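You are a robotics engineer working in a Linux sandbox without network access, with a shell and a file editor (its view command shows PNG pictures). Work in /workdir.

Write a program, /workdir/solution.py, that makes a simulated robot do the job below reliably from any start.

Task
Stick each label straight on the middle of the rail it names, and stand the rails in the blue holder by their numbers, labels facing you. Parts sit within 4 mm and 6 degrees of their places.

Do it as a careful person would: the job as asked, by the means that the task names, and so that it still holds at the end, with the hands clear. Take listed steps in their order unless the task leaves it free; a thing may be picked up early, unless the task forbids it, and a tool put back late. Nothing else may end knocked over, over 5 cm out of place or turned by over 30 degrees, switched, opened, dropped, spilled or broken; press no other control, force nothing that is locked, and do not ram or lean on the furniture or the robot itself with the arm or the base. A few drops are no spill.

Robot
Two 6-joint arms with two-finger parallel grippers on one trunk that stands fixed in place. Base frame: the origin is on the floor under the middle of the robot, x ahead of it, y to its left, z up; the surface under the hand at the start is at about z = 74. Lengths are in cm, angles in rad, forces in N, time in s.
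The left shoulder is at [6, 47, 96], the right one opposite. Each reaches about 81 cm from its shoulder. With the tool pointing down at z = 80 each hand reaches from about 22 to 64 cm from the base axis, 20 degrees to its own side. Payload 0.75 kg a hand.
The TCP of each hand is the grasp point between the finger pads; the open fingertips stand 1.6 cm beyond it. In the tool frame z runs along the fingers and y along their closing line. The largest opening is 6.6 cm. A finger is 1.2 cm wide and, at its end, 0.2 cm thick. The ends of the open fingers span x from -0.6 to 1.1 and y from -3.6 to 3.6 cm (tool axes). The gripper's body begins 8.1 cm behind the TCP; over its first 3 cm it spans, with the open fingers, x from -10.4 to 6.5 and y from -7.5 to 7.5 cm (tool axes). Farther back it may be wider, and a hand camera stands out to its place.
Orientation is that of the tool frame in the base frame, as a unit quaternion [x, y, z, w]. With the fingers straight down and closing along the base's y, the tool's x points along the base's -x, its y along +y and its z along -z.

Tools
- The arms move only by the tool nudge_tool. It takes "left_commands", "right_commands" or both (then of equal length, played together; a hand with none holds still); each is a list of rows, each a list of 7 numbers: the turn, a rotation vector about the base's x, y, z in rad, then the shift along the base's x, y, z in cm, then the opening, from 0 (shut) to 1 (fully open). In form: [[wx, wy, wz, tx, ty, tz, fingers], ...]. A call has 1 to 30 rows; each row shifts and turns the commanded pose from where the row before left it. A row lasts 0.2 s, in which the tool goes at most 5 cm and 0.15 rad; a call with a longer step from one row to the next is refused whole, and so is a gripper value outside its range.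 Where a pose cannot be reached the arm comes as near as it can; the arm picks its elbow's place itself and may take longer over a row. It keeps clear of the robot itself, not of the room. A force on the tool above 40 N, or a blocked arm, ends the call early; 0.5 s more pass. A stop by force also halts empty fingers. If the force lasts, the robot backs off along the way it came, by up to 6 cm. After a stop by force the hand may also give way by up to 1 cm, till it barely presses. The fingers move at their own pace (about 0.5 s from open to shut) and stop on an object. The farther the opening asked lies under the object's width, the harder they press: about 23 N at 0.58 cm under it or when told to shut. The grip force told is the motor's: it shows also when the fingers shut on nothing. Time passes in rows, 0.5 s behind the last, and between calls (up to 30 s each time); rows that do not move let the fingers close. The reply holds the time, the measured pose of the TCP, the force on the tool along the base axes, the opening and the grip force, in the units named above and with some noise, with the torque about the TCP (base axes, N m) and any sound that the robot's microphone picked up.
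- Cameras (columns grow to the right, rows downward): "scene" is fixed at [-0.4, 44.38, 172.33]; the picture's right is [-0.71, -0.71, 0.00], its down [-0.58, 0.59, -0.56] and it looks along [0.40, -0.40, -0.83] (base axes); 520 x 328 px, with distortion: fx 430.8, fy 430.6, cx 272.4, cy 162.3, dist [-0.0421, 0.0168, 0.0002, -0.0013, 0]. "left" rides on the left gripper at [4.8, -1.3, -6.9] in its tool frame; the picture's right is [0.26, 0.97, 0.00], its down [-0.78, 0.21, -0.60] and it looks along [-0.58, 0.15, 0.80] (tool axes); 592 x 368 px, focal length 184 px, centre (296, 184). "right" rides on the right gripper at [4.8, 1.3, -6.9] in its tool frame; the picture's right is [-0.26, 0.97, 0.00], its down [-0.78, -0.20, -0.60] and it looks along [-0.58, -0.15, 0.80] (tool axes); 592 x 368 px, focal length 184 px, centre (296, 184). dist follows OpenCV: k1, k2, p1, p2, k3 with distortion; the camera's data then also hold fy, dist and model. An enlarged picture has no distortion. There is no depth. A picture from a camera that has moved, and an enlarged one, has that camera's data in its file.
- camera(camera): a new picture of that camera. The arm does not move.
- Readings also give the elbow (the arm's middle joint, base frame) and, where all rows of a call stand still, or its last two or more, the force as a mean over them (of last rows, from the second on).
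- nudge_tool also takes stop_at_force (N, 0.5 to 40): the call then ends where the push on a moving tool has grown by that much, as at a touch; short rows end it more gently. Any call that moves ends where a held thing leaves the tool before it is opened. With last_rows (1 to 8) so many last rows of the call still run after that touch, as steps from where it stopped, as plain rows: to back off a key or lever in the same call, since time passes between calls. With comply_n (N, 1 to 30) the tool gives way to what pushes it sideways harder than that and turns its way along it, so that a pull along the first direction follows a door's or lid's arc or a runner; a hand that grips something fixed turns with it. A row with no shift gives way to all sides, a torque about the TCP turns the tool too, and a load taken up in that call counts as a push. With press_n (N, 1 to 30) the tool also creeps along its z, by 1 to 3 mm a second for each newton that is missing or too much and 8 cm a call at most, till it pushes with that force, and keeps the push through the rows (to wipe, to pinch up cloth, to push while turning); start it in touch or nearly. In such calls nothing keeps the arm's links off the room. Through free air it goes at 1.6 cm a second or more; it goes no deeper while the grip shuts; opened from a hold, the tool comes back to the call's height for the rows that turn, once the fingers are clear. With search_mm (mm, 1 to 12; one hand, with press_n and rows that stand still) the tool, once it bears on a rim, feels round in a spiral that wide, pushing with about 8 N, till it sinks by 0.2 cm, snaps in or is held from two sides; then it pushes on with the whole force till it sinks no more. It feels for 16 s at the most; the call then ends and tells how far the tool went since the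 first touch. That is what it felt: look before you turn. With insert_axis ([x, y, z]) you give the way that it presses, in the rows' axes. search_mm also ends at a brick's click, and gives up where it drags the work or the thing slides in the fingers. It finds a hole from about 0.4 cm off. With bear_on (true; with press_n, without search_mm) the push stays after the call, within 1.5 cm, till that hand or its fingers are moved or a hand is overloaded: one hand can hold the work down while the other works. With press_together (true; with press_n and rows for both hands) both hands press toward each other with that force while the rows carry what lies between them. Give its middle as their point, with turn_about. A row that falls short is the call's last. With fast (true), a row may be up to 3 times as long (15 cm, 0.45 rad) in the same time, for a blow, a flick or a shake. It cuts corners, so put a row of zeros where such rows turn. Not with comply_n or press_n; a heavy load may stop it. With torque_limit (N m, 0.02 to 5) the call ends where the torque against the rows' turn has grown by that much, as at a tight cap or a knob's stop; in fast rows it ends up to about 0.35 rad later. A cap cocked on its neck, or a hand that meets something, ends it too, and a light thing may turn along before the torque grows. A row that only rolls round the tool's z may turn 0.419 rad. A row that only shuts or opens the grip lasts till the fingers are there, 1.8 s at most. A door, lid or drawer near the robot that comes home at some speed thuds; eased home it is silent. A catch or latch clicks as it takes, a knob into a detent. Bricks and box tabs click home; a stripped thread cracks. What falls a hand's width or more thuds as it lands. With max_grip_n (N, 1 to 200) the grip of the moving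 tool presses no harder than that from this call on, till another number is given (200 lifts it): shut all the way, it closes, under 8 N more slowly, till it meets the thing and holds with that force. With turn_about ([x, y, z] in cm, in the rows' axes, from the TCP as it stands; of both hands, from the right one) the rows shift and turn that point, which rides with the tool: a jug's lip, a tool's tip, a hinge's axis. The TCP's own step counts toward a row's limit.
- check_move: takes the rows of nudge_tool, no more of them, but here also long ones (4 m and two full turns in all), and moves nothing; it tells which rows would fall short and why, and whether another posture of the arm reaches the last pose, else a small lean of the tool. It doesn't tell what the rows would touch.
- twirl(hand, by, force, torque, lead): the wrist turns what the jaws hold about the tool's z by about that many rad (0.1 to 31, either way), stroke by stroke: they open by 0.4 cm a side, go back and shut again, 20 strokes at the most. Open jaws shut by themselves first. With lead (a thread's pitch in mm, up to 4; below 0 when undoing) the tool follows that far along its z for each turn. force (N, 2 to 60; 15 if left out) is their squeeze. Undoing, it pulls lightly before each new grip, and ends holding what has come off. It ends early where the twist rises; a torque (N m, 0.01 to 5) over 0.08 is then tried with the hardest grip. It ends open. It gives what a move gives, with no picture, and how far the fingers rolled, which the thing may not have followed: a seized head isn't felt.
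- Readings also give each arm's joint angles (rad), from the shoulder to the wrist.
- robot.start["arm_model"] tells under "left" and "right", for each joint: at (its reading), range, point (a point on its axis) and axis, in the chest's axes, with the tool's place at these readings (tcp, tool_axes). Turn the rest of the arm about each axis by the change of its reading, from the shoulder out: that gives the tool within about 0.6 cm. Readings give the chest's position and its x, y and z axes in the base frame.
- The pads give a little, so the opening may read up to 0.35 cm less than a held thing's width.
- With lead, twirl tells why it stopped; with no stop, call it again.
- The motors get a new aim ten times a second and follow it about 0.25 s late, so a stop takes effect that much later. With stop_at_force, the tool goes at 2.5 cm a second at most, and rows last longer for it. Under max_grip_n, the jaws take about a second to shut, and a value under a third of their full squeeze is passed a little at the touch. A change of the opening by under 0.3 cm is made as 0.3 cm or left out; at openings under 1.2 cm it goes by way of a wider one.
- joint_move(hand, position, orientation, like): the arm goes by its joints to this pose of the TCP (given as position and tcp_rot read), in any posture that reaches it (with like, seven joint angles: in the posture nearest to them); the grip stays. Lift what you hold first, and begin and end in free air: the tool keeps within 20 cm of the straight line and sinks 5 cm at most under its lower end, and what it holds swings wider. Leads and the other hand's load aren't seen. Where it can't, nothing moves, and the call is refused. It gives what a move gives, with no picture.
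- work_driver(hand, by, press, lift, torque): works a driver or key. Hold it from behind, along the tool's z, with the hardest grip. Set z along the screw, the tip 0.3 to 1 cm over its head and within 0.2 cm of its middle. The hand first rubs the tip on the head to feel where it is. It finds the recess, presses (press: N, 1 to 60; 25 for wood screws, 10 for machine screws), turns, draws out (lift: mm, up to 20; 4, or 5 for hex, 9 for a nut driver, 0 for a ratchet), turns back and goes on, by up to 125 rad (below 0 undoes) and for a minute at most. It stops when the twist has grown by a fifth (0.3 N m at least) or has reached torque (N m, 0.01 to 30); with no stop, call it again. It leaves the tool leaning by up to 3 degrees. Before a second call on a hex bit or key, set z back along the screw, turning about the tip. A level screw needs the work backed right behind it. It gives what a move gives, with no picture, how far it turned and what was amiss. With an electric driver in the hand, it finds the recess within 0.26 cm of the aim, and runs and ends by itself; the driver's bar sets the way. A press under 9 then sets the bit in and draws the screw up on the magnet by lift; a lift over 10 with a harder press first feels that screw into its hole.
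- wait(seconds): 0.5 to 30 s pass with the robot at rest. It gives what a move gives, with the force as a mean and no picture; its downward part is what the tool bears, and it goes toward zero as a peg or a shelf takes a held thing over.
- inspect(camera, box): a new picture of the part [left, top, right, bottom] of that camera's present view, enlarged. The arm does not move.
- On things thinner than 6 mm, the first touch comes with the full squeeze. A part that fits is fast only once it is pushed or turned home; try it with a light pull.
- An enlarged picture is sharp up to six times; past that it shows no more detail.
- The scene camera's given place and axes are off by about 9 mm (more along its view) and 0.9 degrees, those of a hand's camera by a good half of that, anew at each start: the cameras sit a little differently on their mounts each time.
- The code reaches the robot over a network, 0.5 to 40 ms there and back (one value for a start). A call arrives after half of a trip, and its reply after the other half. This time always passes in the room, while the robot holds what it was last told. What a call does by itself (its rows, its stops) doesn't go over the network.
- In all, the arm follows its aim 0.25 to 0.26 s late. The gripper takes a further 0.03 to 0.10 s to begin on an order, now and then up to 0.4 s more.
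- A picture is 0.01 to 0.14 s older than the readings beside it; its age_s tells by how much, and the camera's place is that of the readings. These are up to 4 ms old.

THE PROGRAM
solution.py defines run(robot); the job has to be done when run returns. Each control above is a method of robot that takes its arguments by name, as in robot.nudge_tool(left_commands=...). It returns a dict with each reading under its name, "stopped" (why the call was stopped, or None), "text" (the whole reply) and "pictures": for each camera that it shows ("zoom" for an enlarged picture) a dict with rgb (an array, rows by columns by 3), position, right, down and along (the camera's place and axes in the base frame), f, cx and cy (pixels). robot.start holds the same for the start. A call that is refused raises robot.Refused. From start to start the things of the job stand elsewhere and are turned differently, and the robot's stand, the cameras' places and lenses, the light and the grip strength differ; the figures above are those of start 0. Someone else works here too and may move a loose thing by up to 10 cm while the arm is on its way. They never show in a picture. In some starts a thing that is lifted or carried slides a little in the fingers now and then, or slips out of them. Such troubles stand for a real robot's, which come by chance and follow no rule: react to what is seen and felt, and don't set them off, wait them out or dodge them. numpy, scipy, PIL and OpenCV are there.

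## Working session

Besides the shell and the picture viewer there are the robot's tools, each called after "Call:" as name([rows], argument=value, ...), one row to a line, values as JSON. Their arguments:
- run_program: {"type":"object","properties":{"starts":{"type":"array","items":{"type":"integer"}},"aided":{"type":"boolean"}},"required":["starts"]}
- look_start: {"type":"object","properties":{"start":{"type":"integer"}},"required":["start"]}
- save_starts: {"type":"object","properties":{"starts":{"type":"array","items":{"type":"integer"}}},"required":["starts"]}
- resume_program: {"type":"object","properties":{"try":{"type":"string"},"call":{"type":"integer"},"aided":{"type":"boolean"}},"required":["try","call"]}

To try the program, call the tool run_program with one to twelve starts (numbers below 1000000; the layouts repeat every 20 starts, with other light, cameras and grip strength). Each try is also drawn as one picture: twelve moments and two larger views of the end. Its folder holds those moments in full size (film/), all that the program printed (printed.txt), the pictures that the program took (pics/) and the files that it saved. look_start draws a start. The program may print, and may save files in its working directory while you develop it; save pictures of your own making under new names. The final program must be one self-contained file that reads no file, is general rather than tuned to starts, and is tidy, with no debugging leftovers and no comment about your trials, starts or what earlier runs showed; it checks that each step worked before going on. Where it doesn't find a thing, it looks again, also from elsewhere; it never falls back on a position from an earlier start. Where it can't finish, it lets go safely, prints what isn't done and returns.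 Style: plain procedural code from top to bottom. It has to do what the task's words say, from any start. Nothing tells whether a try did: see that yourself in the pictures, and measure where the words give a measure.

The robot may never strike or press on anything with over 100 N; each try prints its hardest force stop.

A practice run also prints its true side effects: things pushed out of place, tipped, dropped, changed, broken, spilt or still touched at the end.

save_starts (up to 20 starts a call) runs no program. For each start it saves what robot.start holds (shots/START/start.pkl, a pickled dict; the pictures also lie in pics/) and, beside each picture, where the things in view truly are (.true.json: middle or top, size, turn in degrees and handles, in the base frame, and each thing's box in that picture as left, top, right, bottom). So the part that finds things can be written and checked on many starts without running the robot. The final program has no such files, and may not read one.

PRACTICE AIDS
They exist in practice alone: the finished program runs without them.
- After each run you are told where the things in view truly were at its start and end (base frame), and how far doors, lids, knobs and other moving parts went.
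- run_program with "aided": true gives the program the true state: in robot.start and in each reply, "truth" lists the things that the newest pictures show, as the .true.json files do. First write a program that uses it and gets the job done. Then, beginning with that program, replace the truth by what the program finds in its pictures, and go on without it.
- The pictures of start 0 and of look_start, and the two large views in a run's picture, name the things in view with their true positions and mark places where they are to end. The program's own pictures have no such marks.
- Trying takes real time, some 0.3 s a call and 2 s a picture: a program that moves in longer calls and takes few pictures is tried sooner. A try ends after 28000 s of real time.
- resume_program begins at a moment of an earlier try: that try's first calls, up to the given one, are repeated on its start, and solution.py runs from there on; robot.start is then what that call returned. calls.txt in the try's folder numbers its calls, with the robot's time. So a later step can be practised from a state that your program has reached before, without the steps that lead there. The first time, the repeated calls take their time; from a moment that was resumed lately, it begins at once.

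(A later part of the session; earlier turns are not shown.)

```bash
cd /workdir && cat src/h_labels.py src/f_plan.py
```

```text
# ---------------------------------------------------------------- handling the labels

TOLERANCE = (0.4, 0.4, rad(6))      # of a label's place: across, along and in its turn
SLIDING_TILT = rad(7)               # a label that lies flatter than this has begun to stick
HOVERING_TILT = rad(11)
CREEP = 0.12                        # by which pinning draws a laid label back
MOST_PUSHED = 3.6                   # the dispenser is never moved farther than this
TILT_PER_CM = rad(20)               # how its tilt follows the height of the fingertips


def lead_label(T, rows, within=None, step=3.0):
    """Go through rows of a move with a label, which lies or is to lie at T."""
    for row in rows:
        for _ in range(3):
            if slide("right", at_label(T, *row), within=within, step=step, opening=row[0]):
                break
            if "left the tool" not in S["reading"]["stopped"]:      # what became of the label is seen later
                raise Trouble("the fingers met something at the label")
        trace(); rtrace()  # DEV


def label_frame(off):
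    """The frame of a label whose upper end is off its goal by x, y and a turn."""
    return shift(off[0], off[1] + 3) @ about_z(off[2]) @ shift(y=-3)


def errors(T):
    return np.array([T[0, 3], T[1, 3], yaw_of(T[:2, 0])])


def left_on_liner(view, name):
    """Where a label lies on the dispenser, on which it may have slid forward; None if it isn't there."""
    for ahead in (0, 2.5, 5):
        slot = S["on liner"][name] @ shift(y=ahead)
        off = match_print(view, name, place("dispenser") @ slot)
        if off is not None:
            return slot @ label_frame(off)
    return None


def push_dispenser(slot):
    """Move a dispenser that stands too near the arm's foot back a little, pushing low on its front where
    a label is gone; False if that can't be done."""
    planned, way = place("dispenser"), min(2.0, MOST_PUSHED - S["pushed"])
    free = [x for x in (label_slot(k)[0, 3] for k in range(4))
            if all(abs(T[0, 3] - x) > 2 for T in S["on liner"].values())]
    if not free or way < 0.5:
        return False
    x = min(free, key=lambda x: abs(x - slot[0, 3]))
    side = np.sign(slot[0, 3] - x)
    tools = [shift(x + 2.5 * side, -1.8) @ pointing(rad(90 - aside * side), rad(52), rad(roll * side)) @ shift(*-TIP)
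             for aside, roll in ((65, -90), (65, 0), (55, 0))]
    ways = [[shift(z=3) @ G, shift(z=-2.8) @ G, shift(0, 0.9 + way, -2.8) @ G] for G in tools]
    ways = [poses for poses in ways if passable("right", planned @ poses[:2], room(["dispenser"]), 0, 0)]
    if not ways:
        return False
    S["pushed"] += 0.5
    set_grip("right", FULL_GAP)
    travel("right", planned @ ways[0][0], 0.3)
    over, before, pushed = min(ways, key=lambda poses: shortfall("right", planned @ poses))
    say("push", [shortfall("right", planned @ poses) for poses in ways])  # DEV
    travel("right", planned @ over, 0.15)
    check_place("right", "dispenser", planned)
    set_grip("right", 0)
    T = place("dispenser")
    if creep("right", T @ before):
        creep("right", T @ pushed, slack=1.6)
    say("pushing", apply(inv(T) @ tool_pose("right"), TIP).round(2), S["reading"]["right_ft_force"]); look("right")  # DEV
    creep("right", T @ over, 0.7)
    set_grip("right", FULL_GAP)
    set_place("dispenser", T @ shift(y=0.7 * way), (0.7, 0.7, 0.08))
    if not sight(look("right"), "dispenser"):
        search("dispenser", ["right"])
    S["pushed"] += max(norm(difference(T, place("dispenser"))[:2]) - 0.5, 0)
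    say("pushed", difference(T, place("dispenser")).round(2))  # DEV
    return True


def go_to_label(name):
    """Bring the open fingers over the rail's label; returns the moves that take it."""
    arrived = False
    while True:
        (pitch, short), slot = plan_pick(name), S["on liner"][name]
        T = place("dispenser") @ slot
        cramped = (short > 0.3 or pitch > 75) and norm(T[:2, 3] - SHOULDER["right"][:2]) < 28
        if cramped and (arrived or pitch is None) and push_dispenser(slot):
            arrived = False
            continue
        if pitch is None or (arrived and short > 0.8):
            raise DeadEnd(f"can't get at the {name} label")
        way_in, peeling = picking(pitch, 0.1 * min(S["missed"].get(name, 0), 3))
        set_grip("right", way_in[0][0])
        travel("right", at_label(T, *way_in[0]))
        if arrived:
            return way_in, peeling
        arrived = True                                  # the robot's check of a move holds only from near by


def pick_label(name):
    """Get a fingertip under the label's free end, pinch it and peel it off the dispenser."""
    slot = S["on liner"].get(name)
    if slot is None or slot[1, 3] > OVERHANG - 0.3:
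        raise DeadEnd(f"the {name} label doesn't stand out from the dispenser")
    take_turn("right")
    way_in, peeling = go_to_label(name)
    say("pick", name, way_in[0][1])  # DEV
    check_place("right", "dispenser", place("dispenser"))
    lead_label(place("dispenser") @ slot, way_in[1:2], 0.15)
    check_place("right", "dispenser", place("dispenser"))
    T = place("dispenser") @ slot
    lead_label(T, in_steps(way_in[1:3]))
    DEV["trace"] = [name, T]; trace()  # DEV
    lead_label(T, way_in[3:], step=0.4)
    set_grip("right", 0)
    say("pinch", gap("right"), S["reading"]["right_grip_force"], S["reading"]["right_ft_force"])  # DEV
    trace(); say("trace", *DEV.pop("trace")[3:])  # DEV
    if not slide("right", *[at_label(T, *row) for row in peeling], within=None):
        lead_label(T, peeling[1:])
    view = look("right")
    depth_truth(name)  # DEV
    sight(view, "dispenser")
    left = left_on_liner(view, name)
    if left is not None:
        untouched = left[1, 3] - slot[1, 3] < 0.25
        S["on liner"][name], S["missed"][name] = left, untouched * (S["missed"].get(name, 0) + 1)
        raise Trouble(f"the {name} label stayed on the dispenser")
    del S["on liner"][name]
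    S["label in hand"], S["way off liner"] = name, [at_label(T, *row) for row in peeling]


def give_back_label():
    """Leave the held label where it came from."""
    take_turn("right")
    travel("right", S["way off liner"][-1])
    slide("right", *S["way off liner"][::-1], within=None)
    set_grip("right", 3)
    S["label in hand"] = None
    slide("right", UP @ tool_pose("right"), within=None)


def sight_label(name, tilts=(0,)):
    """Measure a rail and the label on it; returns the label's frame on the rail's face and how
    steeply it rises behind its upper end, or None twice."""
    view = look("right")
    bare = dict(view, hidden=view["hidden"].copy())
    cover(bare, bare["hidden"], apply(inv(camera_pose(view)) @ place(name) @ ON_FACE, corners((2.3, 3.5, 0))))
    sight(bare, name)
    off = match_print(view, name, place(name) @ ON_FACE, tilts)
    view["marks"] = bare.get("marks", [])  # DEV
    say("tip", apply(inv(place(name) @ ON_FACE) @ tool_pose("right"), TIP - (0, gap("right") / 2, 0)).round(2), rail_error(name))  # DEV
    return (None, None) if off is None else (label_frame(off), off[3])


def aim_by(name, seen, row):
    """The frame in which a row brings the held label from where it is seen to the rail's middle."""
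    x, y, yaw = errors(inv(place(name) @ ON_FACE @ seen) @ tool_pose("right") @ inv(at_label(np.eye(4), *row)))
    return shift(x, y) @ about_z(yaw)


def present_row(T):
    """The row of a move with a label at T in which the right hand now stands."""
    G = inv(T) @ tool_pose("right")
    opening = S["grip"]["right"] * FULL_GAP
    return opening, np.degrees(np.arctan2(-G[2, 2], G[1, 2])), *apply(G, TIP - (0, opening / 2, 0))[1:]


def lead_on(name, aim, *rows):
    T = place(name) @ ON_FACE @ aim
    lead_label(T, in_steps([present_row(T), *rows]))


def lay_label(name, allowed):
    """Lower the held label step by step.  While only its far edge touches it still slides, and is steered to
    the rail's middle, within the allowed share of the tolerance.  Returns the frame that the moves refer to."""
    aim, lower, sighted = shift(y=0.5), 3.3, False
    for attempt in range(20):
        lead_on(name, aim, laying(lower))
        seen, tilt = sight_label(name, (0.05, 0.25, 0.45, 0.65, 0.85))
        z = present_row(place(name) @ ON_FACE)[3]
        if seen is None or (tilt < SLIDING_TILT and z > 2.7):
            lower = z - 0.3
        else:
            seen, sighted = shift(y=-CREEP) @ seen, True
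            if tilt < SLIDING_TILT:
                break
            aim = aim_by(name, seen, laying(z))
            ready = tilt < HOVERING_TILT + rad(2) and norm(errors(seen) / TOLERANCE) < allowed / 2 + attempt / 80
            lower = z - min((tilt - (rad(3) if ready else HOVERING_TILT)) / TILT_PER_CM, 0.5)
        if z < 1.3:
            break
    if not sighted:
        S["label in hand"] = None
        raise DeadEnd(f"the {name} label is not in the fingers")
    return aim


def sits_true(name, allowed):
    """False if the label is seen to lie farther off than the allowed share of the tolerance."""
    seen, _ = sight_label(name, (0, 0.15))
    DEV["before"] = (place(name), None if seen is None else errors(seen))  # DEV
    return seen is None or max(abs(errors(shift(y=-CREEP) @ seen) / TOLERANCE)) < allowed


def unpin():
    here = tool_pose("left")
    slide("left", shift(z=2) @ here, shift(z=2.5) @ here @ shift(z=-4), within=None)
    park("left")


def pin_label(name):
    """Bear on the laid label with the left hand; False if it doesn't get there."""
    T, way = place(name) @ ON_FACE, plan_pin(name, place(name))
    if way is None:
        return False
    set_grip("left", 0)
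    try:
        travel("left", T @ way[0])
        slide("left", T @ way[1], within=0.2)
    except Trouble:
        park("left")
        return False
    if creep("left", T @ way[2]):
        press("left", bear_on=True)
        say("pin", apply(inv(T) @ tool_pose("left"), TIP).round(2)); both("pinned")  # DEV
        if norm(apply(inv(T) @ tool_pose("left"), TIP) / (2, 2.5, 0.7)) < 1:
            return True
    unpin()
    return False


def release_pinned(name, aim):
    """Draw the right hand off the glue while the left one keeps label and rail from coming along."""
    DEV["rt"] = [name, place(name) @ ON_FACE]; rtrace()  # DEV
    try:
        lead_label(place(name) @ ON_FACE @ aim, DRAWING_OFF, step=0.4)
    finally:
        say("rt", *DEV.pop("rt")[3:]); both("off")  # DEV
        unpin()


def release_alone(name, aim):
    """Let the label's end sink with the finger that it sticks to, and roll the hand till the other finger pins
    the label.  Then the first one can be drawn off the glue without taking label and rail along."""
    DEV["rt"] = [name, place(name) @ ON_FACE]; rtrace()  # DEV
    rows = pinning(aim)
    set_grip("right", rows[0][0])
    rtrace()  # DEV
    lead_on(name, aim, *rows)
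    back = tool_pose("right")[:3, 1] * (rows[-1][0] - FULL_GAP) / 2
    press("right", with_opening("right", [[0, 0, 0, *back, 0]], FULL_GAP))
    rtrace("P"); say("rt", *DEV.pop("rt")[3:])  # DEV
    slide("right", shift(z=3) @ tool_pose("right"), within=None)


def stick_label(name):
    """Lay the held label on the middle of its rail and let go of it."""
    planned = place(name)
    take_turn("right")
    set_grip("right", 0)
    travel("right", at_label(planned @ ON_FACE, *OVER_RAIL[0]))
    check_place("right", name, planned)
    lead_label(place(name) @ ON_FACE, OVER_RAIL[1:2], 0.15)
    check_place("right", name, place(name))
    lead_label(place(name) @ ON_FACE, OVER_RAIL[2:])
    for allowed in (0.55, 0.6, 0.65, 0.7, 0.8, 0.9, np.inf):
        aim = lay_label(name, min(allowed, 1))
        say("aim", errors(aim).round(2))  # DEV
        if sits_true(name, allowed):
            lead_on(name, aim, laid(aim))
            if sits_true(name, allowed + 0.05):
                break
        say("peel")  # DEV
        lead_on(name, aim, PEELING_UP)
    S["label in hand"], S["on rail"][name] = None, ON_FACE
    if pin_label(name):
        release_pinned(name, aim)
    else:
        say("SETBACK alone")  # DEV
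        release_alone(name, aim)
    set_place(name, place(name) @ shift(y=0.5), (1, 1, 0.05))


def press_label(name):
    """Dab the label down all over, and measure where it sits."""
    take_turn("right")
    travel("right", at_label(place(name) @ ON_FACE, FULL_GAP, 90, -FULL_GAP / 2, 5), 1.0)
    set_grip("right", FULL_GAP)
    if not sight(look("right"), name):
        S["lost"].add(name)
        raise Trouble(f"the {name} rail is not where it was")
    seen, _ = sight_label(name)  # DEV
    say("RELEASE", name, difference(DEV["before"][0], place(name))[:2].round(1), DEV["before"][1] is not None and DEV["before"][1].round(2), seen is not None and errors(seen).round(2), label_height(name))  # DEV
    T = place(name) @ ON_FACE
    lead_label(T, [(1.2, 90, -0.6, 2)])
    for opening, x in ((1.2, 0), (2.8, 0), (4.8, 1.1), (4.8, -1.1)):
        lead_label(T @ shift(x), [(opening, 90, -opening / 2, z) for z in (1.2, 0.7, 0.3)])
        press("right")
        say("at", apply(inv(T) @ tool_pose("right"), TIP).round(2))  # DEV
        slide("right", shift(z=1.6) @ tool_pose("right"), within=None)
        say("up", apply(inv(T) @ tool_pose("right"), TIP).round(2))  # DEV
    S["pressed"].add(name)
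    for pitch, z in ((90, 4), (75, 5), (60, 4)):
        lead_label(T, [(FULL_GAP, pitch, -FULL_GAP / 2, z)])
        seen, _ = sight_label(name)
        if seen is not None:
            S["on rail"][name] = ON_FACE @ seen
            say("LABEL", name, errors(seen).round(2))  # DEV
            if (abs(errors(seen)) < TOLERANCE).all():
                S["true"].add(name)
                break
    label_truth(name)  # DEV


# ---------------------------------------------------------------- planning

UP = shift(z=5)
ENOUGH = 0.5        # the least clearance of a planned move that the cameras guide
TIPPING = range(0, 91, 10)      # degrees by which a rail is raised
CLEAR_OF_TABLE = 7              # at this one it hangs free, still leaning back so that it can't fall on its label

FREE_END = 2.0                  # the part of a label that is bent up to pinch it
HOLD = 0.9                      # how far it then reaches in between the fingers

# Moves with a label.  Each row: opening, pitch in degrees, and the y and z of the fingertip on its glue side.
OVER_RAIL = [(0, 60, -4, 9), (0, 50, 0.3, 5.4), (0, 50, 0.1, 4)]
PEELING_UP = (0, 50, -0.7, 3.4)
DRAWING_OFF = [(0.8, 50, -2.4, 0.8), (1.25, 50, -2.9, 0.5), (2.0, 50, -4.2, 0.6), (2.0, 50, -6.2, 1.5)]


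def laying(z):
    """The row that keeps the held label's far edge at its place while the fingertips sink to z."""
    return 0, 50, 0.022 * z ** 3 - 2.1, z


def laid(aim):
    """The row in which all but the held end of a label lies flat.  One that has to be aimed farther forward is
    held deeper, and so has to come lower."""
    return laying(np.clip(1.35 - aim[1, 3], 0.7, 1.15))


def pinning(aim):
    """The rows in which one finger leaves a laid label and the other comes down on it.  The first is drawn back
    less from a label that is held deep, which would come along."""
    less = np.clip(2 * aim[1, 3] - 0.7, 0, 0.6)
    return [(1.25, 50, -2.75, 0.2), (2.8, 85, less - 4.0, 0.3), (4.4, 98, less - 4.3, 0.7)]


def at_label(T, opening, pitch, y, z):
    """The tool at a label whose frame is T, with the fingers closing across the paper."""
    return T @ shift(0, y, z) @ pointing(np.pi / 2, rad(pitch), np.pi / 2) @ shift(*((0, opening / 2, 0) - TIP))


def in_steps(rows):
    """The move from the first row through the others, in steps so small that the arm keeps to it."""
    steps = []
    for a, b in zip(rows, rows[1:]):
        count = int(max(np.abs(np.subtract(b, a)) / (0.41, 6.1, 0.31, 0.31))) + 1
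        steps += [(0.4 * round(opening / 0.4), *rest) for opening, *rest in np.linspace(a, b, count + 1)[1:]]
    return steps


def picking(pitch, bolder=0):
    """The way down behind a label's free end, under it and up till the end leans on the pad; the way in which
    the other finger closes in while that one stays, so that the label can't spring away; and the way off the
    liner.  The finger meets the end while it rises: pushed lengthwise, the label would slide."""
    c, s, wide = np.cos(rad(pitch)), np.sin(rad(pitch)), max(0.08 * (pitch - 35), 2.0)
    deep = min(0.56 / (c / s + 0.2), wide * c - 0.13)

    def under(bend):
        return FREE_END * (1 - np.cos(rad(bend))) - 3 + HOLD * c + bolder, FREE_END * np.sin(rad(bend)) - HOLD * s

    raised = under(max(pitch - 30, 25))
    way_in = [(-3.5, 4.5), (-3.5, 0.5 - deep), (max(deep * c / s - 3.2, -2.92) + bolder, -deep), under(20), raised]
    way_out = [(-1.1, 2.4), (-0.5, 3.5), (0.3, 5), (0, 9)]
    return ([(wide, pitch, *point) for point in way_in] + [(g, pitch, *raised) for g in np.arange(wide - 0.4, 0.7, -0.4)],
            [(0, pitch, *point) for point in way_out])


def plan_pick(name):
    """The best pitch for taking the rail's label, and by how much the arm falls short there."""
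    T, obstacles, short = place("dispenser") @ S["on liner"][name], room(), {}
    for least, pitch in product((0.1, -0.7, -1.5), (55, 60, 65, 50, 70, 45, 75, 80)):
        way_in, peeling = ([at_label(T, *row) for row in part] for part in picking(pitch))
        if (pitch not in short and passable("right", way_in, obstacles, picking(pitch)[0][0][0], least)
                and passable("right", peeling, obstacles, 0, least)):
            short[pitch] = shortfall("right", [shift(x=-0.3) @ G for G in way_in])
            if short[pitch] == 0:
                break
    say("short", short)  # DEV
    return min(short.items(), key=lambda item: item[1], default=(None, np.inf))


def can_label(name, T):
    poses = [at_label(T @ ON_FACE, *row) for row in (OVER_RAIL[1], laying(1.3), (0, 50, -3.5, 1), (0, 100, -2.6, 1.2))]
    return passable("right", poses, room([name]), 2.0, ENOUGH, step=4)


PINS = [shift(y=0.7) @ pointing(rad(aside - 90), rad(pitch), rad(roll)) @ shift(*-TIP)
        for pitch, aside, roll in product((45, 38, 50), (0, 25, -25, 50, -50), (90, -90))]


def plan_pin(name, T):
    """The way in which the left fingertips come down on the label of a rail at T, facing the right hand; it is
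    given on the rail's face.  None if there is none."""
    obstacles = room([name])
    if not passable("right", [at_label(T @ ON_FACE, *row) for row in DRAWING_OFF[-2:]], obstacles, 2.0, 0):
        return None
    ways = ([shift(z=2.5) @ G @ shift(z=-4), shift(z=1.5) @ G, shift(z=0.5) @ G] for G in PINS
            if reach("left", T @ ON_FACE @ G) is not None)
    return next((way for way in ways if passable("left", T @ ON_FACE @ way, obstacles, 0, 1.0, step=5)), None)


def grasp_pose(along, pitch):
    """The tool in a rail's frame, across its width and leaning toward its lower end."""
    return shift(0, along, 0.45 * abs(np.cos(rad(pitch))) - 0.55) @ pointing(-np.pi / 2, rad(pitch)) @ shift(*-TIP)


def tipped(name, T, twist, trail, angle, fallen=False):
    """A rail that is tipped up from T over its lower end, while it turns by twist and is lifted; or where it
    would come to lie if it fell from there.  With trail, that end trails along the table toward the hand."""
    hinge = shift(0, -RAIL_LENGTH[name] / 2, -RAIL_THICKNESS / 2)
    foot = (T @ hinge @ shift(y=trail * RAIL_LENGTH[name] * (1 - np.cos(rad(angle))))
            @ about_z(twist * (angle / 90) ** (1 + trail)))
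    if fallen:
        return foot @ inv(hinge)
    return shift(z=0.25 * min(angle / 20, 1) + max(angle - 50, 0) / 10) @ foot @ about_x(rad(angle)) @ inv(hinge)


def raising(name, T, twist, trail):
    return [tipped(name, T, twist, trail, angle) for angle in TIPPING]


def space_round(name, T, obstacles):
    """The room that a rail lying at T has beside and above it, and to the table's rim."""
    balls = np.vstack([rail_balls(name, T), rail_balls(name, UP @ T)])
    return min(room_around(balls, obstacles).min(), on_map("to rim", balls).min() - 1)


def over_pocket(name, height):
    """An upright rail with its lower end this high over the holder's top."""
    return shift(z=HOLDER_HEIGHT - POCKET_FLOOR + height) @ standing(name)


def way_to_holder(name, upright):
    """From upright on the table to over the pocket, coming in from the front."""
    over = over_pocket(name, 2.0)
    return [shift(z=over[2, 3] - upright[2, 3]) @ upright, over @ shift(z=4), over]


def end_grasps(name):
    """The hands and grasps with which the rail can be put in its pocket."""
    found, obstacles = [], room([name])
    for hand, pitch in product(("right", "left"), (65, 55, 75, 85)):
        G = grasp_pose(RAIL_LENGTH[name] / 2 - 2.6, pitch)
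        seated = standing(name) @ G
        if passable(hand, [over_pocket(name, 2.0) @ G, seated, seated @ shift(z=-4)], obstacles, 6.2, 0.1):
            found.append((hand, G))
    return found


def plan_standing(name, T, grasps, space):
    """Hand, grasp, twist and trail that take a rail lying at T to its pocket; None if there are none.
    As it leaves the table it leans over a place with so much space round it."""
    obstacles, total = room([name]), wrap(value("holder")[2] - yaw_of(T[:2, 0]))
    for hand, G in grasps:
        if not passable(hand, [UP @ T @ G, T @ G], obstacles, FULL_GAP, ENOUGH):
            continue
        load = rail_balls(name, inv(G))
        for trail, twist in product((0, 0.5, 1), (total, total / 2, 0)):
            if space_round(name, tipped(name, T, twist, trail, TIPPING[CLEAR_OF_TABLE], fallen=True), obstacles) < space:
                continue
            poses = raising(name, T, twist, trail)
            if passable(hand, [R @ G for R in poses + way_to_holder(name, poses[-1])], obstacles, RAIL_WIDTH, 0.4, load, 4):
                return hand, G, twist, trail
    return None


CARRY_GRASPS = [about_z(half_turn) @ grasp_pose(along, pitch)
                for along, pitch in sorted(product((0, 2.5, -2.5, 4, -4), (90, 75, 105, 60, 120)),
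                                           key=lambda g: g[0] ** 2 + abs(g[1] - 90) / 3) for half_turn in (0, np.pi)]


def lifting(name, T, hand, G, obstacles, least):
    """Poses in which a hand lifts a rail from T, drawing it out first if need be; None if it can't."""
    if not passable(hand, [UP @ T @ G, T @ G], obstacles, FULL_GAP, least, step=5):
        return None
    least = min(0.2, room_around(rail_balls(name, T), obstacles).min() - 0.15)
    for out in (0, 2.5, -2.5, 5, -5, 10, -10):
        poses = [UP @ T] if out == 0 else [T @ shift(z=0.6), T @ shift(0, out, 0.6), UP @ T @ shift(y=out)]
        if passable(hand, [R @ G for R in [T] + poses], obstacles, RAIL_WIDTH, least, rail_balls(name, inv(G))):
            return poses
    return None


def empty_hands():
    return ("left",) if S["label in hand"] else HANDS


def ways_to_lift(name, T):
    """All the hands and grasps that lift a rail from T, the roomy ones first."""
    obstacles, found = room([name]), {}
    for least, k, hand in product((0.85, 0.2), range(len(CARRY_GRASPS)), empty_hands()):
        if (hand, k) not in found and (poses := lifting(name, T, hand, CARRY_GRASPS[k], obstacles, least)):
            found[hand, k] = poses
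    return [(hand, CARRY_GRASPS[k], poses) for (hand, k), poses in found.items()]


def free_places(name):
    """Places on the table not tried yet with room round the rail, the roomy ones before the holder first."""
    obstacles, found, handy = room([name]), [], place("holder") @ shift(y=-15)
    for x, y, yaw in product(range(22, 60, 2), range(-54, 40, 3), rad(range(0, 180, 15))):
        T = shift(x, y, value("table")[0] + RAIL_THICKNESS / 2) @ about_z(yaw)
        space = space_round(name, T, obstacles)
        if space > 1.2 and (name, x, y) not in S["tried"]:
            found.append((norm(T[:2, 3] - handy[:2, 3]) / 7 - min(space, 3.5), T))
    return [T @ about_z(half_turn) for _, T in sorted(found, key=lambda f: f[0]) for half_turn in (0, np.pi)]


def directions(name, T):
    """The frames that a rail at T may be given: a bare rail has no top end yet."""
    return [T] if name in S["on rail"] else [T, T @ about_z(np.pi)]


def plan_carry(name, suits):
    """Hand, grasp, lift and goal of the next carry that brings a rail to a place that suits; None if there is none."""
    obstacles, places, goals = room([name]), free_places(name), []
    ways = ways_to_lift(name, place(name))
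    nudge = shift(0.6, 0.6) @ about_z(0.05)

    def way_to(goal, ways):
        return next(((hand, G, poses, T) for hand, G, poses in ways for T in directions(name, goal)
                     if passable(hand, [UP @ T @ G, T @ G], obstacles, FULL_GAP, 0.85, step=5)), None)

    for T in places if ways else ():
        if all(suits(T @ N) for N in (np.eye(4), nudge, inv(nudge))):
            goals.append(T)
            if plan := way_to(T, ways):
                return plan
            if len(goals) == 25:
                break
    halfway = (plan for T in places if (plan := way_to(T, ways)))
    for plan in islice(halfway, 0, 600 if goals else 0, 7):
        onward = ways_to_lift(name, plan[3])
        if any(way_to(goal, onward) for goal in goals):
            return plan
    return None


def plan_shove(name):
    """Hand, tool pose and shift, both in the rail's frame, of a push with shut fingers after which a rail
    that lies in a tight spot can be lifted in more ways; None if there is none."""
    T, obstacles, everything = place(name), room([name]), room()
    wanted = len(ways_to_lift(name, T)) + 3
    for length, direction in product((2.5, 5, 8), np.array([(1, 0, 0), (-1, 0, 0), (0, 1, 0), (0, -1, 0)])):
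        way = shift(*length * direction)
        if space_round(name, T @ way, obstacles) < 0 or len(ways_to_lift(name, T @ way)) < wanted:
            continue
        for (apart, least), pitch, heading, roll, hand in product(((1.4, 0.5), (0.8, 0.1)), (90, 70, 55, 42),
                                                                  range(0, 360, 30), range(0, 360, 90), empty_hands()):
            G = shift(*-direction * (shape(name)[0][1] + apart)) @ pointing(*rad((heading, pitch, roll))) @ shift(*-TIP)
            if (passable(hand, [UP @ T @ G, T @ G], everything, 0, least)
                    and passable(hand, [T @ G, T @ way @ G, UP @ T @ way @ G], obstacles, 0, least)):
                return hand, G, way
    return None
```

```bash
cd /workdir && cat src/i_job.py src/dev.py; cat exp_job.py; cat sm7.py; cat sm11.py; cat pl6.py
```

```text
# ---------------------------------------------------------------- the job

def make_room(name):
    """Take another rail out of the middle, where both hands reach; False if there is none to take."""
    for other in RAIL_LENGTH:
        if other != name and S["where"].get(other) == "table" and other not in S["lost"] and abs(value(other)[1]) < 15:
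            if plan := plan_carry(other, lambda T: T[1, 3] > 20):
                say("carry", other, plan[0], plan[3][:2, 3].round(0), "aside")  # DEV
                carry(other, *plan)
                return True
    return False


def advance(name):
    """Take the next step with a rail: bring it to a place that suits, label it, or stand it."""
    if S["where"].get(name) in HANDS:
        return put_back(S["where"][name], name)
    for thing in (name, "holder"):
        if thing not in S["where"] or thing in S["lost"]:
            search(thing, ["right", "left"])
            return S["lost"].discard(thing)
    grasps = end_grasps(name)

    def stands_freely(T):
        return plan_standing(name, T, grasps, 0.3)

    def stands(T):
        return plan_standing(name, T, grasps, -np.inf)

    def labels(T):
        return can_label(name, T)

    def pins(T):
        return plan_pin(name, T) and labels(T)

    def suits_all(T):
        return pins(T) and stands_freely(T)

    if name in S["pressed"]:
        needs = [stands_freely, stands]
    else:
        needs = [labels] if name in S["on rail"] else [suits_all, pins, labels]
    for suits in needs:
        if suits is labels and name not in S["on rail"] and make_room(name):
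            return
        T = next((T for T in directions(name, place(name)) if not leans(name) and suits(T)), None)
        if T is None:
            if plan := plan_carry(name, suits):
                say("carry", name, plan[0], plan[3][:2, 3].round(0))  # DEV
                return carry(name, *plan)
        elif name in S["pressed"]:
            say("raise", name, suits(T)[0], np.round(suits(T)[2:], 1))  # DEV
            return stand(name, *suits(T))
        elif name in S["on rail"]:
            return press_label(name)
        else:
            value(name)[2] = yaw_of(T[:2, 0])
            if S["label in hand"] != name:
                pick_label(name)
            stick_label(name)
            return press_label(name)
    if plan := plan_shove(name):
        say("shove", name, plan[0], plan[2][:2, 3])  # DEV
        return shove(name, *plan)
    raise DeadEnd(f"no way to handle the {name} rail where it lies")


def recover():
    """After a setback: note a rail that has left the working hand, and get that hand up and free."""
    hand = S["working"]
    for name in held_by(hand):
        set_grip(hand, 0)
        if grips(hand, name):
            return
    empty = not (hand == "right" and S["label in hand"])
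    if empty and gap(hand) > 1:
        set_grip(hand, min(gap(hand) + 1, FULL_GAP))
    path = line(hand, [tool_pose(hand), shift(z=3) @ tool_pose(hand)])
    if path:
        follow(hand, path)
    if empty:
        set_grip(hand, FULL_GAP)


def work():
    """Do the rails one by one, the short ones first, so that no finger works beside a taller one."""
    setbacks = dict.fromkeys(RAIL_LENGTH, 0)
    for _ in range(80):
        todo = [name for name in RAIL_LENGTH if S["where"].get(name) != "holder" or name in S["lost"]]
        todo = held_by(S["working"]) or [name for name in todo if S["label in hand"] in (name, None)]
        name = min(todo, key=lambda n: setbacks[n] // 3, default=None)
        if name is None or setbacks[name] >= 12:
            return
        try:
            advance(name)
        except (Trouble, S["robot"].Refused) as trouble:
            if DEV.get("m", 0) > 10: return  # DEV
            say("SETBACK", trouble); mishap(name)  # DEV
            setbacks[name] += 3 if isinstance(trouble, DeadEnd) else 1
            recover()


def finish():
    """Set down what a hand may still hold, and take both hands out of the way."""
    for hand in sorted(HANDS, key=lambda h: h != S["working"]):
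        if held_by(hand):
            play(hand, [[0, 0, 0, 0, 0, -1, 0]] * 30, stop_at_force=15)
            set_grip(hand, FULL_GAP)
            grips(hand, held_by(hand)[0])
            recover()
        if hand == "right" and S["label in hand"]:
            give_back_label()
        park(hand)


def run(robot):
    begin(robot)
    for steps in ((survey, study_labels, work), (finish,)):
        try:
            for step in steps:
                step()
        except (Trouble, robot.Refused) as trouble:
            print("Stopped:", trouble)
    for name in RAIL_LENGTH:
        if name not in S["on rail"]:
            print(f"Not done: the {name} rail has no label.")
        elif name not in S["true"]:
            print(f"Not done: the label was not seen true on the middle of the {name} rail.")
        if S["where"].get(name) != "holder" or name in S["lost"]:
            print(f"Not done: the {name} rail is not in the holder.")


# ---- development helpers
import pickle
np.set_printoptions(precision=3,suppress=True,linewidth=170)
VIEWS={}; NOTES=[]; DEV=dict(n=0,tag='',save=True)
def log_view(v):
    DEV['n']+=1; v['name']=n=f"{DEV['n']:03d}{DEV['tag']}"; v['x']=S['x'].copy(); v['index']=dict(S['index']); VIEWS[n]=v
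    if DEV['n']>30:
        for k in list(VIEWS)[:-3]: VIEWS[k].pop('light',0); VIEWS[k].pop('kinds',0)
def note(v,model,fit,names,ok):
    what=[n for n in names if n not in HANDS and 'camera' not in n and n!='table'] or ['fingers']
    NOTES.append(f"{v.get('name')} {'+'.join(what)} {'ok' if ok else 'NO'} {fit['count']} {fit['share']:.2f}")
    v.setdefault('marks',[]).append((pixels(v,apply(fit['pose'],model[:,:3])),fit['good'],fit['seen'],ok))
def drawn(v):
    im=v['rgb'][...,::-1].copy()
    for uv,good,seen,ok in v.get('marks',[]):
        for j,u in enumerate(uv):
            col=((0,255,0) if ok else (0,255,255)) if good[j] else (0,0,255) if seen[j] else (255,0,0)
            if np.abs(u).max()<3000: cv2.circle(im,tuple(int(x) for x in u*16),10,col,-1,cv2.LINE_AA,4)
    return im
def proj(pic,P):
    d=np.atleast_2d(P)-pic['position']; z=d@pic['along']
    return np.stack([pic['f']*(d@pic['right'])/z+pic['cx'],pic['f']*(d@pic['down'])/z+pic['cy']],-1)
def zoom_scene(n,P,half=28):
    u,v=proj(DEV.get('scene') or S['robot'].start['pictures']['scene'],P)[0]; r=S['robot'].inspect(camera='scene',box=[int(b) for b in [max(0,u-half*1.58),max(0,v-half),min(520,u+half*1.58),min(328,v+half)]])
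    cv2.imwrite(n+'.png',r['pictures']['zoom']['rgb'][...,::-1]); return r
def truth(name,r=None):
    for t in (r or S['robot'].wait(seconds=.5)).get('truth',[]):
        if t['name']==name: return t
def dump():
    pickle.dump({k:v for k,v in S.items() if k not in('robot','views')},open('state.pkl','wb'))
    pickle.dump({n:{k:a for k,a in v.items() if k not in('light','kinds','marks')} for n,v in VIEWS.items()},open('views.pkl','wb'))
    for n,v in VIEWS.items(): cv2.imwrite(n+'.jpg',drawn(v),[cv2.IMWRITE_JPEG_QUALITY,92])
    open('notes.txt','w').write('\n'.join(NOTES)+'\n')
def say(*a): print(f"[{S['reading']['time']:.0f}s #{DEV['n']}]",*a,file=open('log.txt','a'))
def show(n,h='right'):
    r=S['reading']; say(n,tool_pose(h)[:3,3].round(2),r[h+'_ft_force'],'gap',r[h+'_finger_gap'],r[h+'_grip_force'],r['stopped'] or '',{k:v for k,v in r.items() if 'sound' in k or 'short' in k or 'heard' in k} or '')
def tell(name):
    t=truth(name); say('  truth',name,t and (t['centre'],t['yaw'],t['tilt'],t['foot_top_z']))
def both(n,h='right'):
    if not DEV.get('zoom'): return
    r=S['robot'].inspect(camera=h,box=[196,90,376,202]); k=DEV['z']=DEV.get('z',0)+1
    cv2.imwrite(f'z{k:02d}.png',r['pictures']['zoom']['rgb'][...,::-1]); zoom_scene(f'z{k:02d}s',apply(tool_pose(h),TIP),20); say('zoom',k,n)
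def label_truth(name):
    r=S['robot'].wait(seconds=.5); t=truth(name+' rail label',r); b=truth(name+' rail',r)
    if t and b:
        B=shift(*b['centre'])@about_z(rad(b['yaw'])); say('   TRUE label on rail',apply(inv(B),t['centre']).round(2),t['yaw']-b['yaw'],t['tilt'],t['foot_top_z'],'rail',b['centre'],b['yaw'])
def restore(robot,path):
    S.clear(); S.update(pickle.load(open(f'/workdir/runs/{path}/state.pkl','rb'))); S['robot']=robot; S['reading']=robot.wait(seconds=.5)
    DEV['scene']=robot.camera(camera='scene')['pictures']['scene']
def rail_error(name):
    r=S['robot'].wait(seconds=.5); b=truth(name+' rail',r); t=truth(name+' rail label',r)
    if not (b and t): return ''
    B=inv(place(name)); return 'rail true-est',apply(B,b['centre'])[:2].round(2).tolist(),b['centre'][:2],'label',(apply(B,t['centre'])-apply(B,b['centre'])).round(2).tolist()
def mishap(name):
    say('  reading',S['reading']['stopped'],[S['reading'][h+'_finger_gap'] for h in HANDS])
    DEV['m']=DEV.get('m',0)+1; r=S['robot'].inspect(camera='scene',box=[100,60,480,300]); cv2.imwrite(f"m{DEV['m']}.png",r['pictures']['zoom']['rgb'][...,::-1]); say('  truth',truth(name+' rail',r) and [truth(name+' rail',r)[k] for k in('centre','yaw','tilt')])
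def depth_truth(name):
    t=truth(name+' rail label')
    if t: say('depth',(3-(apply(inv(tool_pose('right')),t['centre'])-TIP)[2]).round(2),(apply(inv(tool_pose('right')),t['centre'])-TIP)[:2].round(2))
def restore_at(robot,path,k,table,labelled):
    restore(robot,path); v=pickle.load(open(f'/workdir/runs/{path}/views.pkl','rb'))[f'{k:03d}']; S['x'][:len(v['x'])]=v['x']
    for n in table: S['where'][n]='table'
    S['on rail']={n:ON_FACE for n in labelled}; S['lost']=set(); S['working']='right'
    for h in HANDS: S['grip'][h]=gap(h)/FULL_GAP; S['lead'][h]=np.zeros(6)
def end_truth(name,T):
    t=[a for a in S['reading'].get('truth',[]) if a['name']==name+' rail label']; tip=apply(inv(T)@tool_pose('right'),TIP-(0,gap('right')/2,0))
    say('rise',tip[1:].round(2))
    if t: t=t[0]; say('lifted',t['tilt'],(t['foot_top_z'][1]-81.55-tip[2]).round(2),apply(inv(T),t['centre'])[1].round(1))
def trace():
    if 'trace' not in DEV: return
    tr=DEV['trace']; name,T=tr[:2]; t=[a for a in S['reading'].get('truth',[]) if a['name']==name+' rail label']
    tip=apply(inv(T)@tool_pose('right'),TIP-(0,gap('right')/2,0))
    if len(tr)==2: tr.append(t and apply(inv(T),t[0]['centre'])[1])
    tr.append(f"{100*(tip[1]+3):.0f},{100*tip[2]:.0f}"+(f"|{10*(apply(inv(T),t[0]['centre'])[1]-tr[2]):.0f},{10*(t[0]['foot_top_z'][1]-81.6):.0f},{t[0]['tilt']:.0f}" if t else ''))
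def stop_note(hand):
    import traceback
    say('STOP',S['reading']['stopped'][11:85].replace('the force on the tool passed its limit at ',''),tool_pose(hand)[:3,3].round(1),gap(hand),'<'.join(f.name for f in traceback.extract_stack()[-3:-9:-1]))
def label_height(name):
    t=truth(name+' rail label'); return round(t['foot_top_z'][1]-75.8,1) if t else -1
def rtrace(tag=''):
    if 'rt' not in DEV: return
    tr=DEV['rt']; name,T=tr[:2]; get=lambda n:next((a for a in S['reading'].get('truth',[]) if a['name']==n),None)
    t,b=get(name+' rail label'),get(name+' rail')
    if not(t and b): return
    tip=apply(inv(T)@tool_pose('right'),TIP-(0,gap('right')/2,0)); fr=apply(inv(T)@tool_pose('right'),TIP+(0,gap('right')/2,0))
    L,B=apply(inv(T),t['centre']),apply(inv(T),b['centre'])
    if len(tr)==2: tr.append(B[1])
    r=B[1]-tr[2]
    tr.append(f"{tag}{10*(tip[1]-r):.0f},{10*tip[2]:.0f}"+(f"^{10*(fr[1]-r):.0f},{10*fr[2]:.0f}" if fr[2]<.6 else '')+f"|r{10*r:.0f} {10*(L-B)[1]:.0f},h{10*(t['foot_top_z'][1]-75.8):.0f},t{t['tilt']:.0f};")
job=run
def run(robot):
    try: job(robot)
    except Exception:
        import traceback; t=traceback.format_exc(); open('crash.txt','w').write(t); say('SETBACK CRASH',t.strip().split('\n')[-1]); dump(); raise SystemError('crash') from None
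    dump()
import sys,re,glob
for pat in sys.argv[1:]:
  for d in sorted(glob.glob(f'runs/{pat}*')):
    try: L=open(d+'/log.txt').read().split('\n')
    except: continue
    out=[d[5:8]+'_'+d[14:], 'ND%d'%open(d+'/printed.txt').read().count('Not done')]
    for l in L:
        if not l.startswith('['): continue
        t,r=l.split(']',1); r=r.strip(); k=t.split('#')[1]; v=[float(x) for x in re.findall(r'-?\d+\.?\d*',r)]
        if r.startswith('pick'): out+=['|#'+k+r[5:7]+r[-2:]]
        if r.startswith('carry'): out.append('c'+r.split()[2][0].upper())
        if r.startswith('shove'): out.append('shove')
        if r.startswith('pushed'): out.append('pushed')
        if r.startswith('raise'): out.append('*')
        if r.startswith('trace') and '|' in r and int(r.split(',')[-1])>15: out.append('loose')
        if r.startswith('STOP'): out.append('<left tool>' if 'left the tool' in r else '<'+r[:60]+'>')
        if r.startswith('peel'): out.append(r.replace(' ',''))
        if r.startswith('aim'): out.append(f'a{10*v[1]:.0f}')
        if r.startswith('RELEASE'): out.append(f"r{10*v[1]:.0f}"+(f" {100*v[3]:.0f}>{100*v[6]:.0f}" if len(v)==9 else r[8:])+(f' H{v[-1]}' if v[-1]>.2 else ''))
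        if r.startswith('LABEL'): out.append('=%.0f,%.0f,%.0f'%tuple(100*x for x in v))
        if r.startswith('SETBACK'):
            s='<'+r[8:].replace('the ','')[:40]+'>'
            if s!=out[-1]: out+=['#'+k,s]
        if r.startswith('held rail not'): out.append('unmeasured')
    print(*out)
import sys,glob,re
for pat in sys.argv[1:]:
  for d in sorted(glob.glob(f'runs/{pat}*')):
    for l in open(d+'/log.txt'):
        if '] pick ' in l: p=l.split('pick ')[1].strip()
        if '] trace' in l: t=l.split('trace')[1].strip()
        if '] depth' in l:
            v=[float(x) for x in re.findall(r'-?\d+\.?\d*',l.split('depth')[1])]
            if v[0]<.35: print(d[5:8],d[14:],p,t,'D',v)
from pl5 import *
def al(T,lean,opening,pitch,y,z): return T@shift(0,y,z)@pointing(np.pi/2,rad(pitch),np.pi/2)@about_y(rad(lean))@shift(*((0,opening/2,0)-TIP))
print('camera height',[al(np.eye(4),l,0,50,0,0)[2]@(4.8,1.3,-6.9,1) for l in (-20,0,20)])
for lay,(d,k) in sorted(runs.items()):
    load(d,k); o=[]
    for name in RAIL_LENGTH:
        T=place('dispenser')@label_slot({'white':0,'grey':1,'walnut':2,'oak':3}[name]); ob=room(); s=''
        for lean in range(-42,43,6):
            w,p=picking(55)
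            s+=next((c for c,least in (('#',.1),('+',-.7)) if passable('right',[al(T,lean,*r) for r in w],ob,w[0][0],least) and passable('right',[al(T,lean,*r) for r in p],ob,0,least)),'.' if lean else '0')
        o.append('%2.0f '%norm(T[:2,3]-SHOULDER['right'][:2])+s); S['where'][name]='holder'
    print('%2d'%lay,*o,sep=' | ')
```

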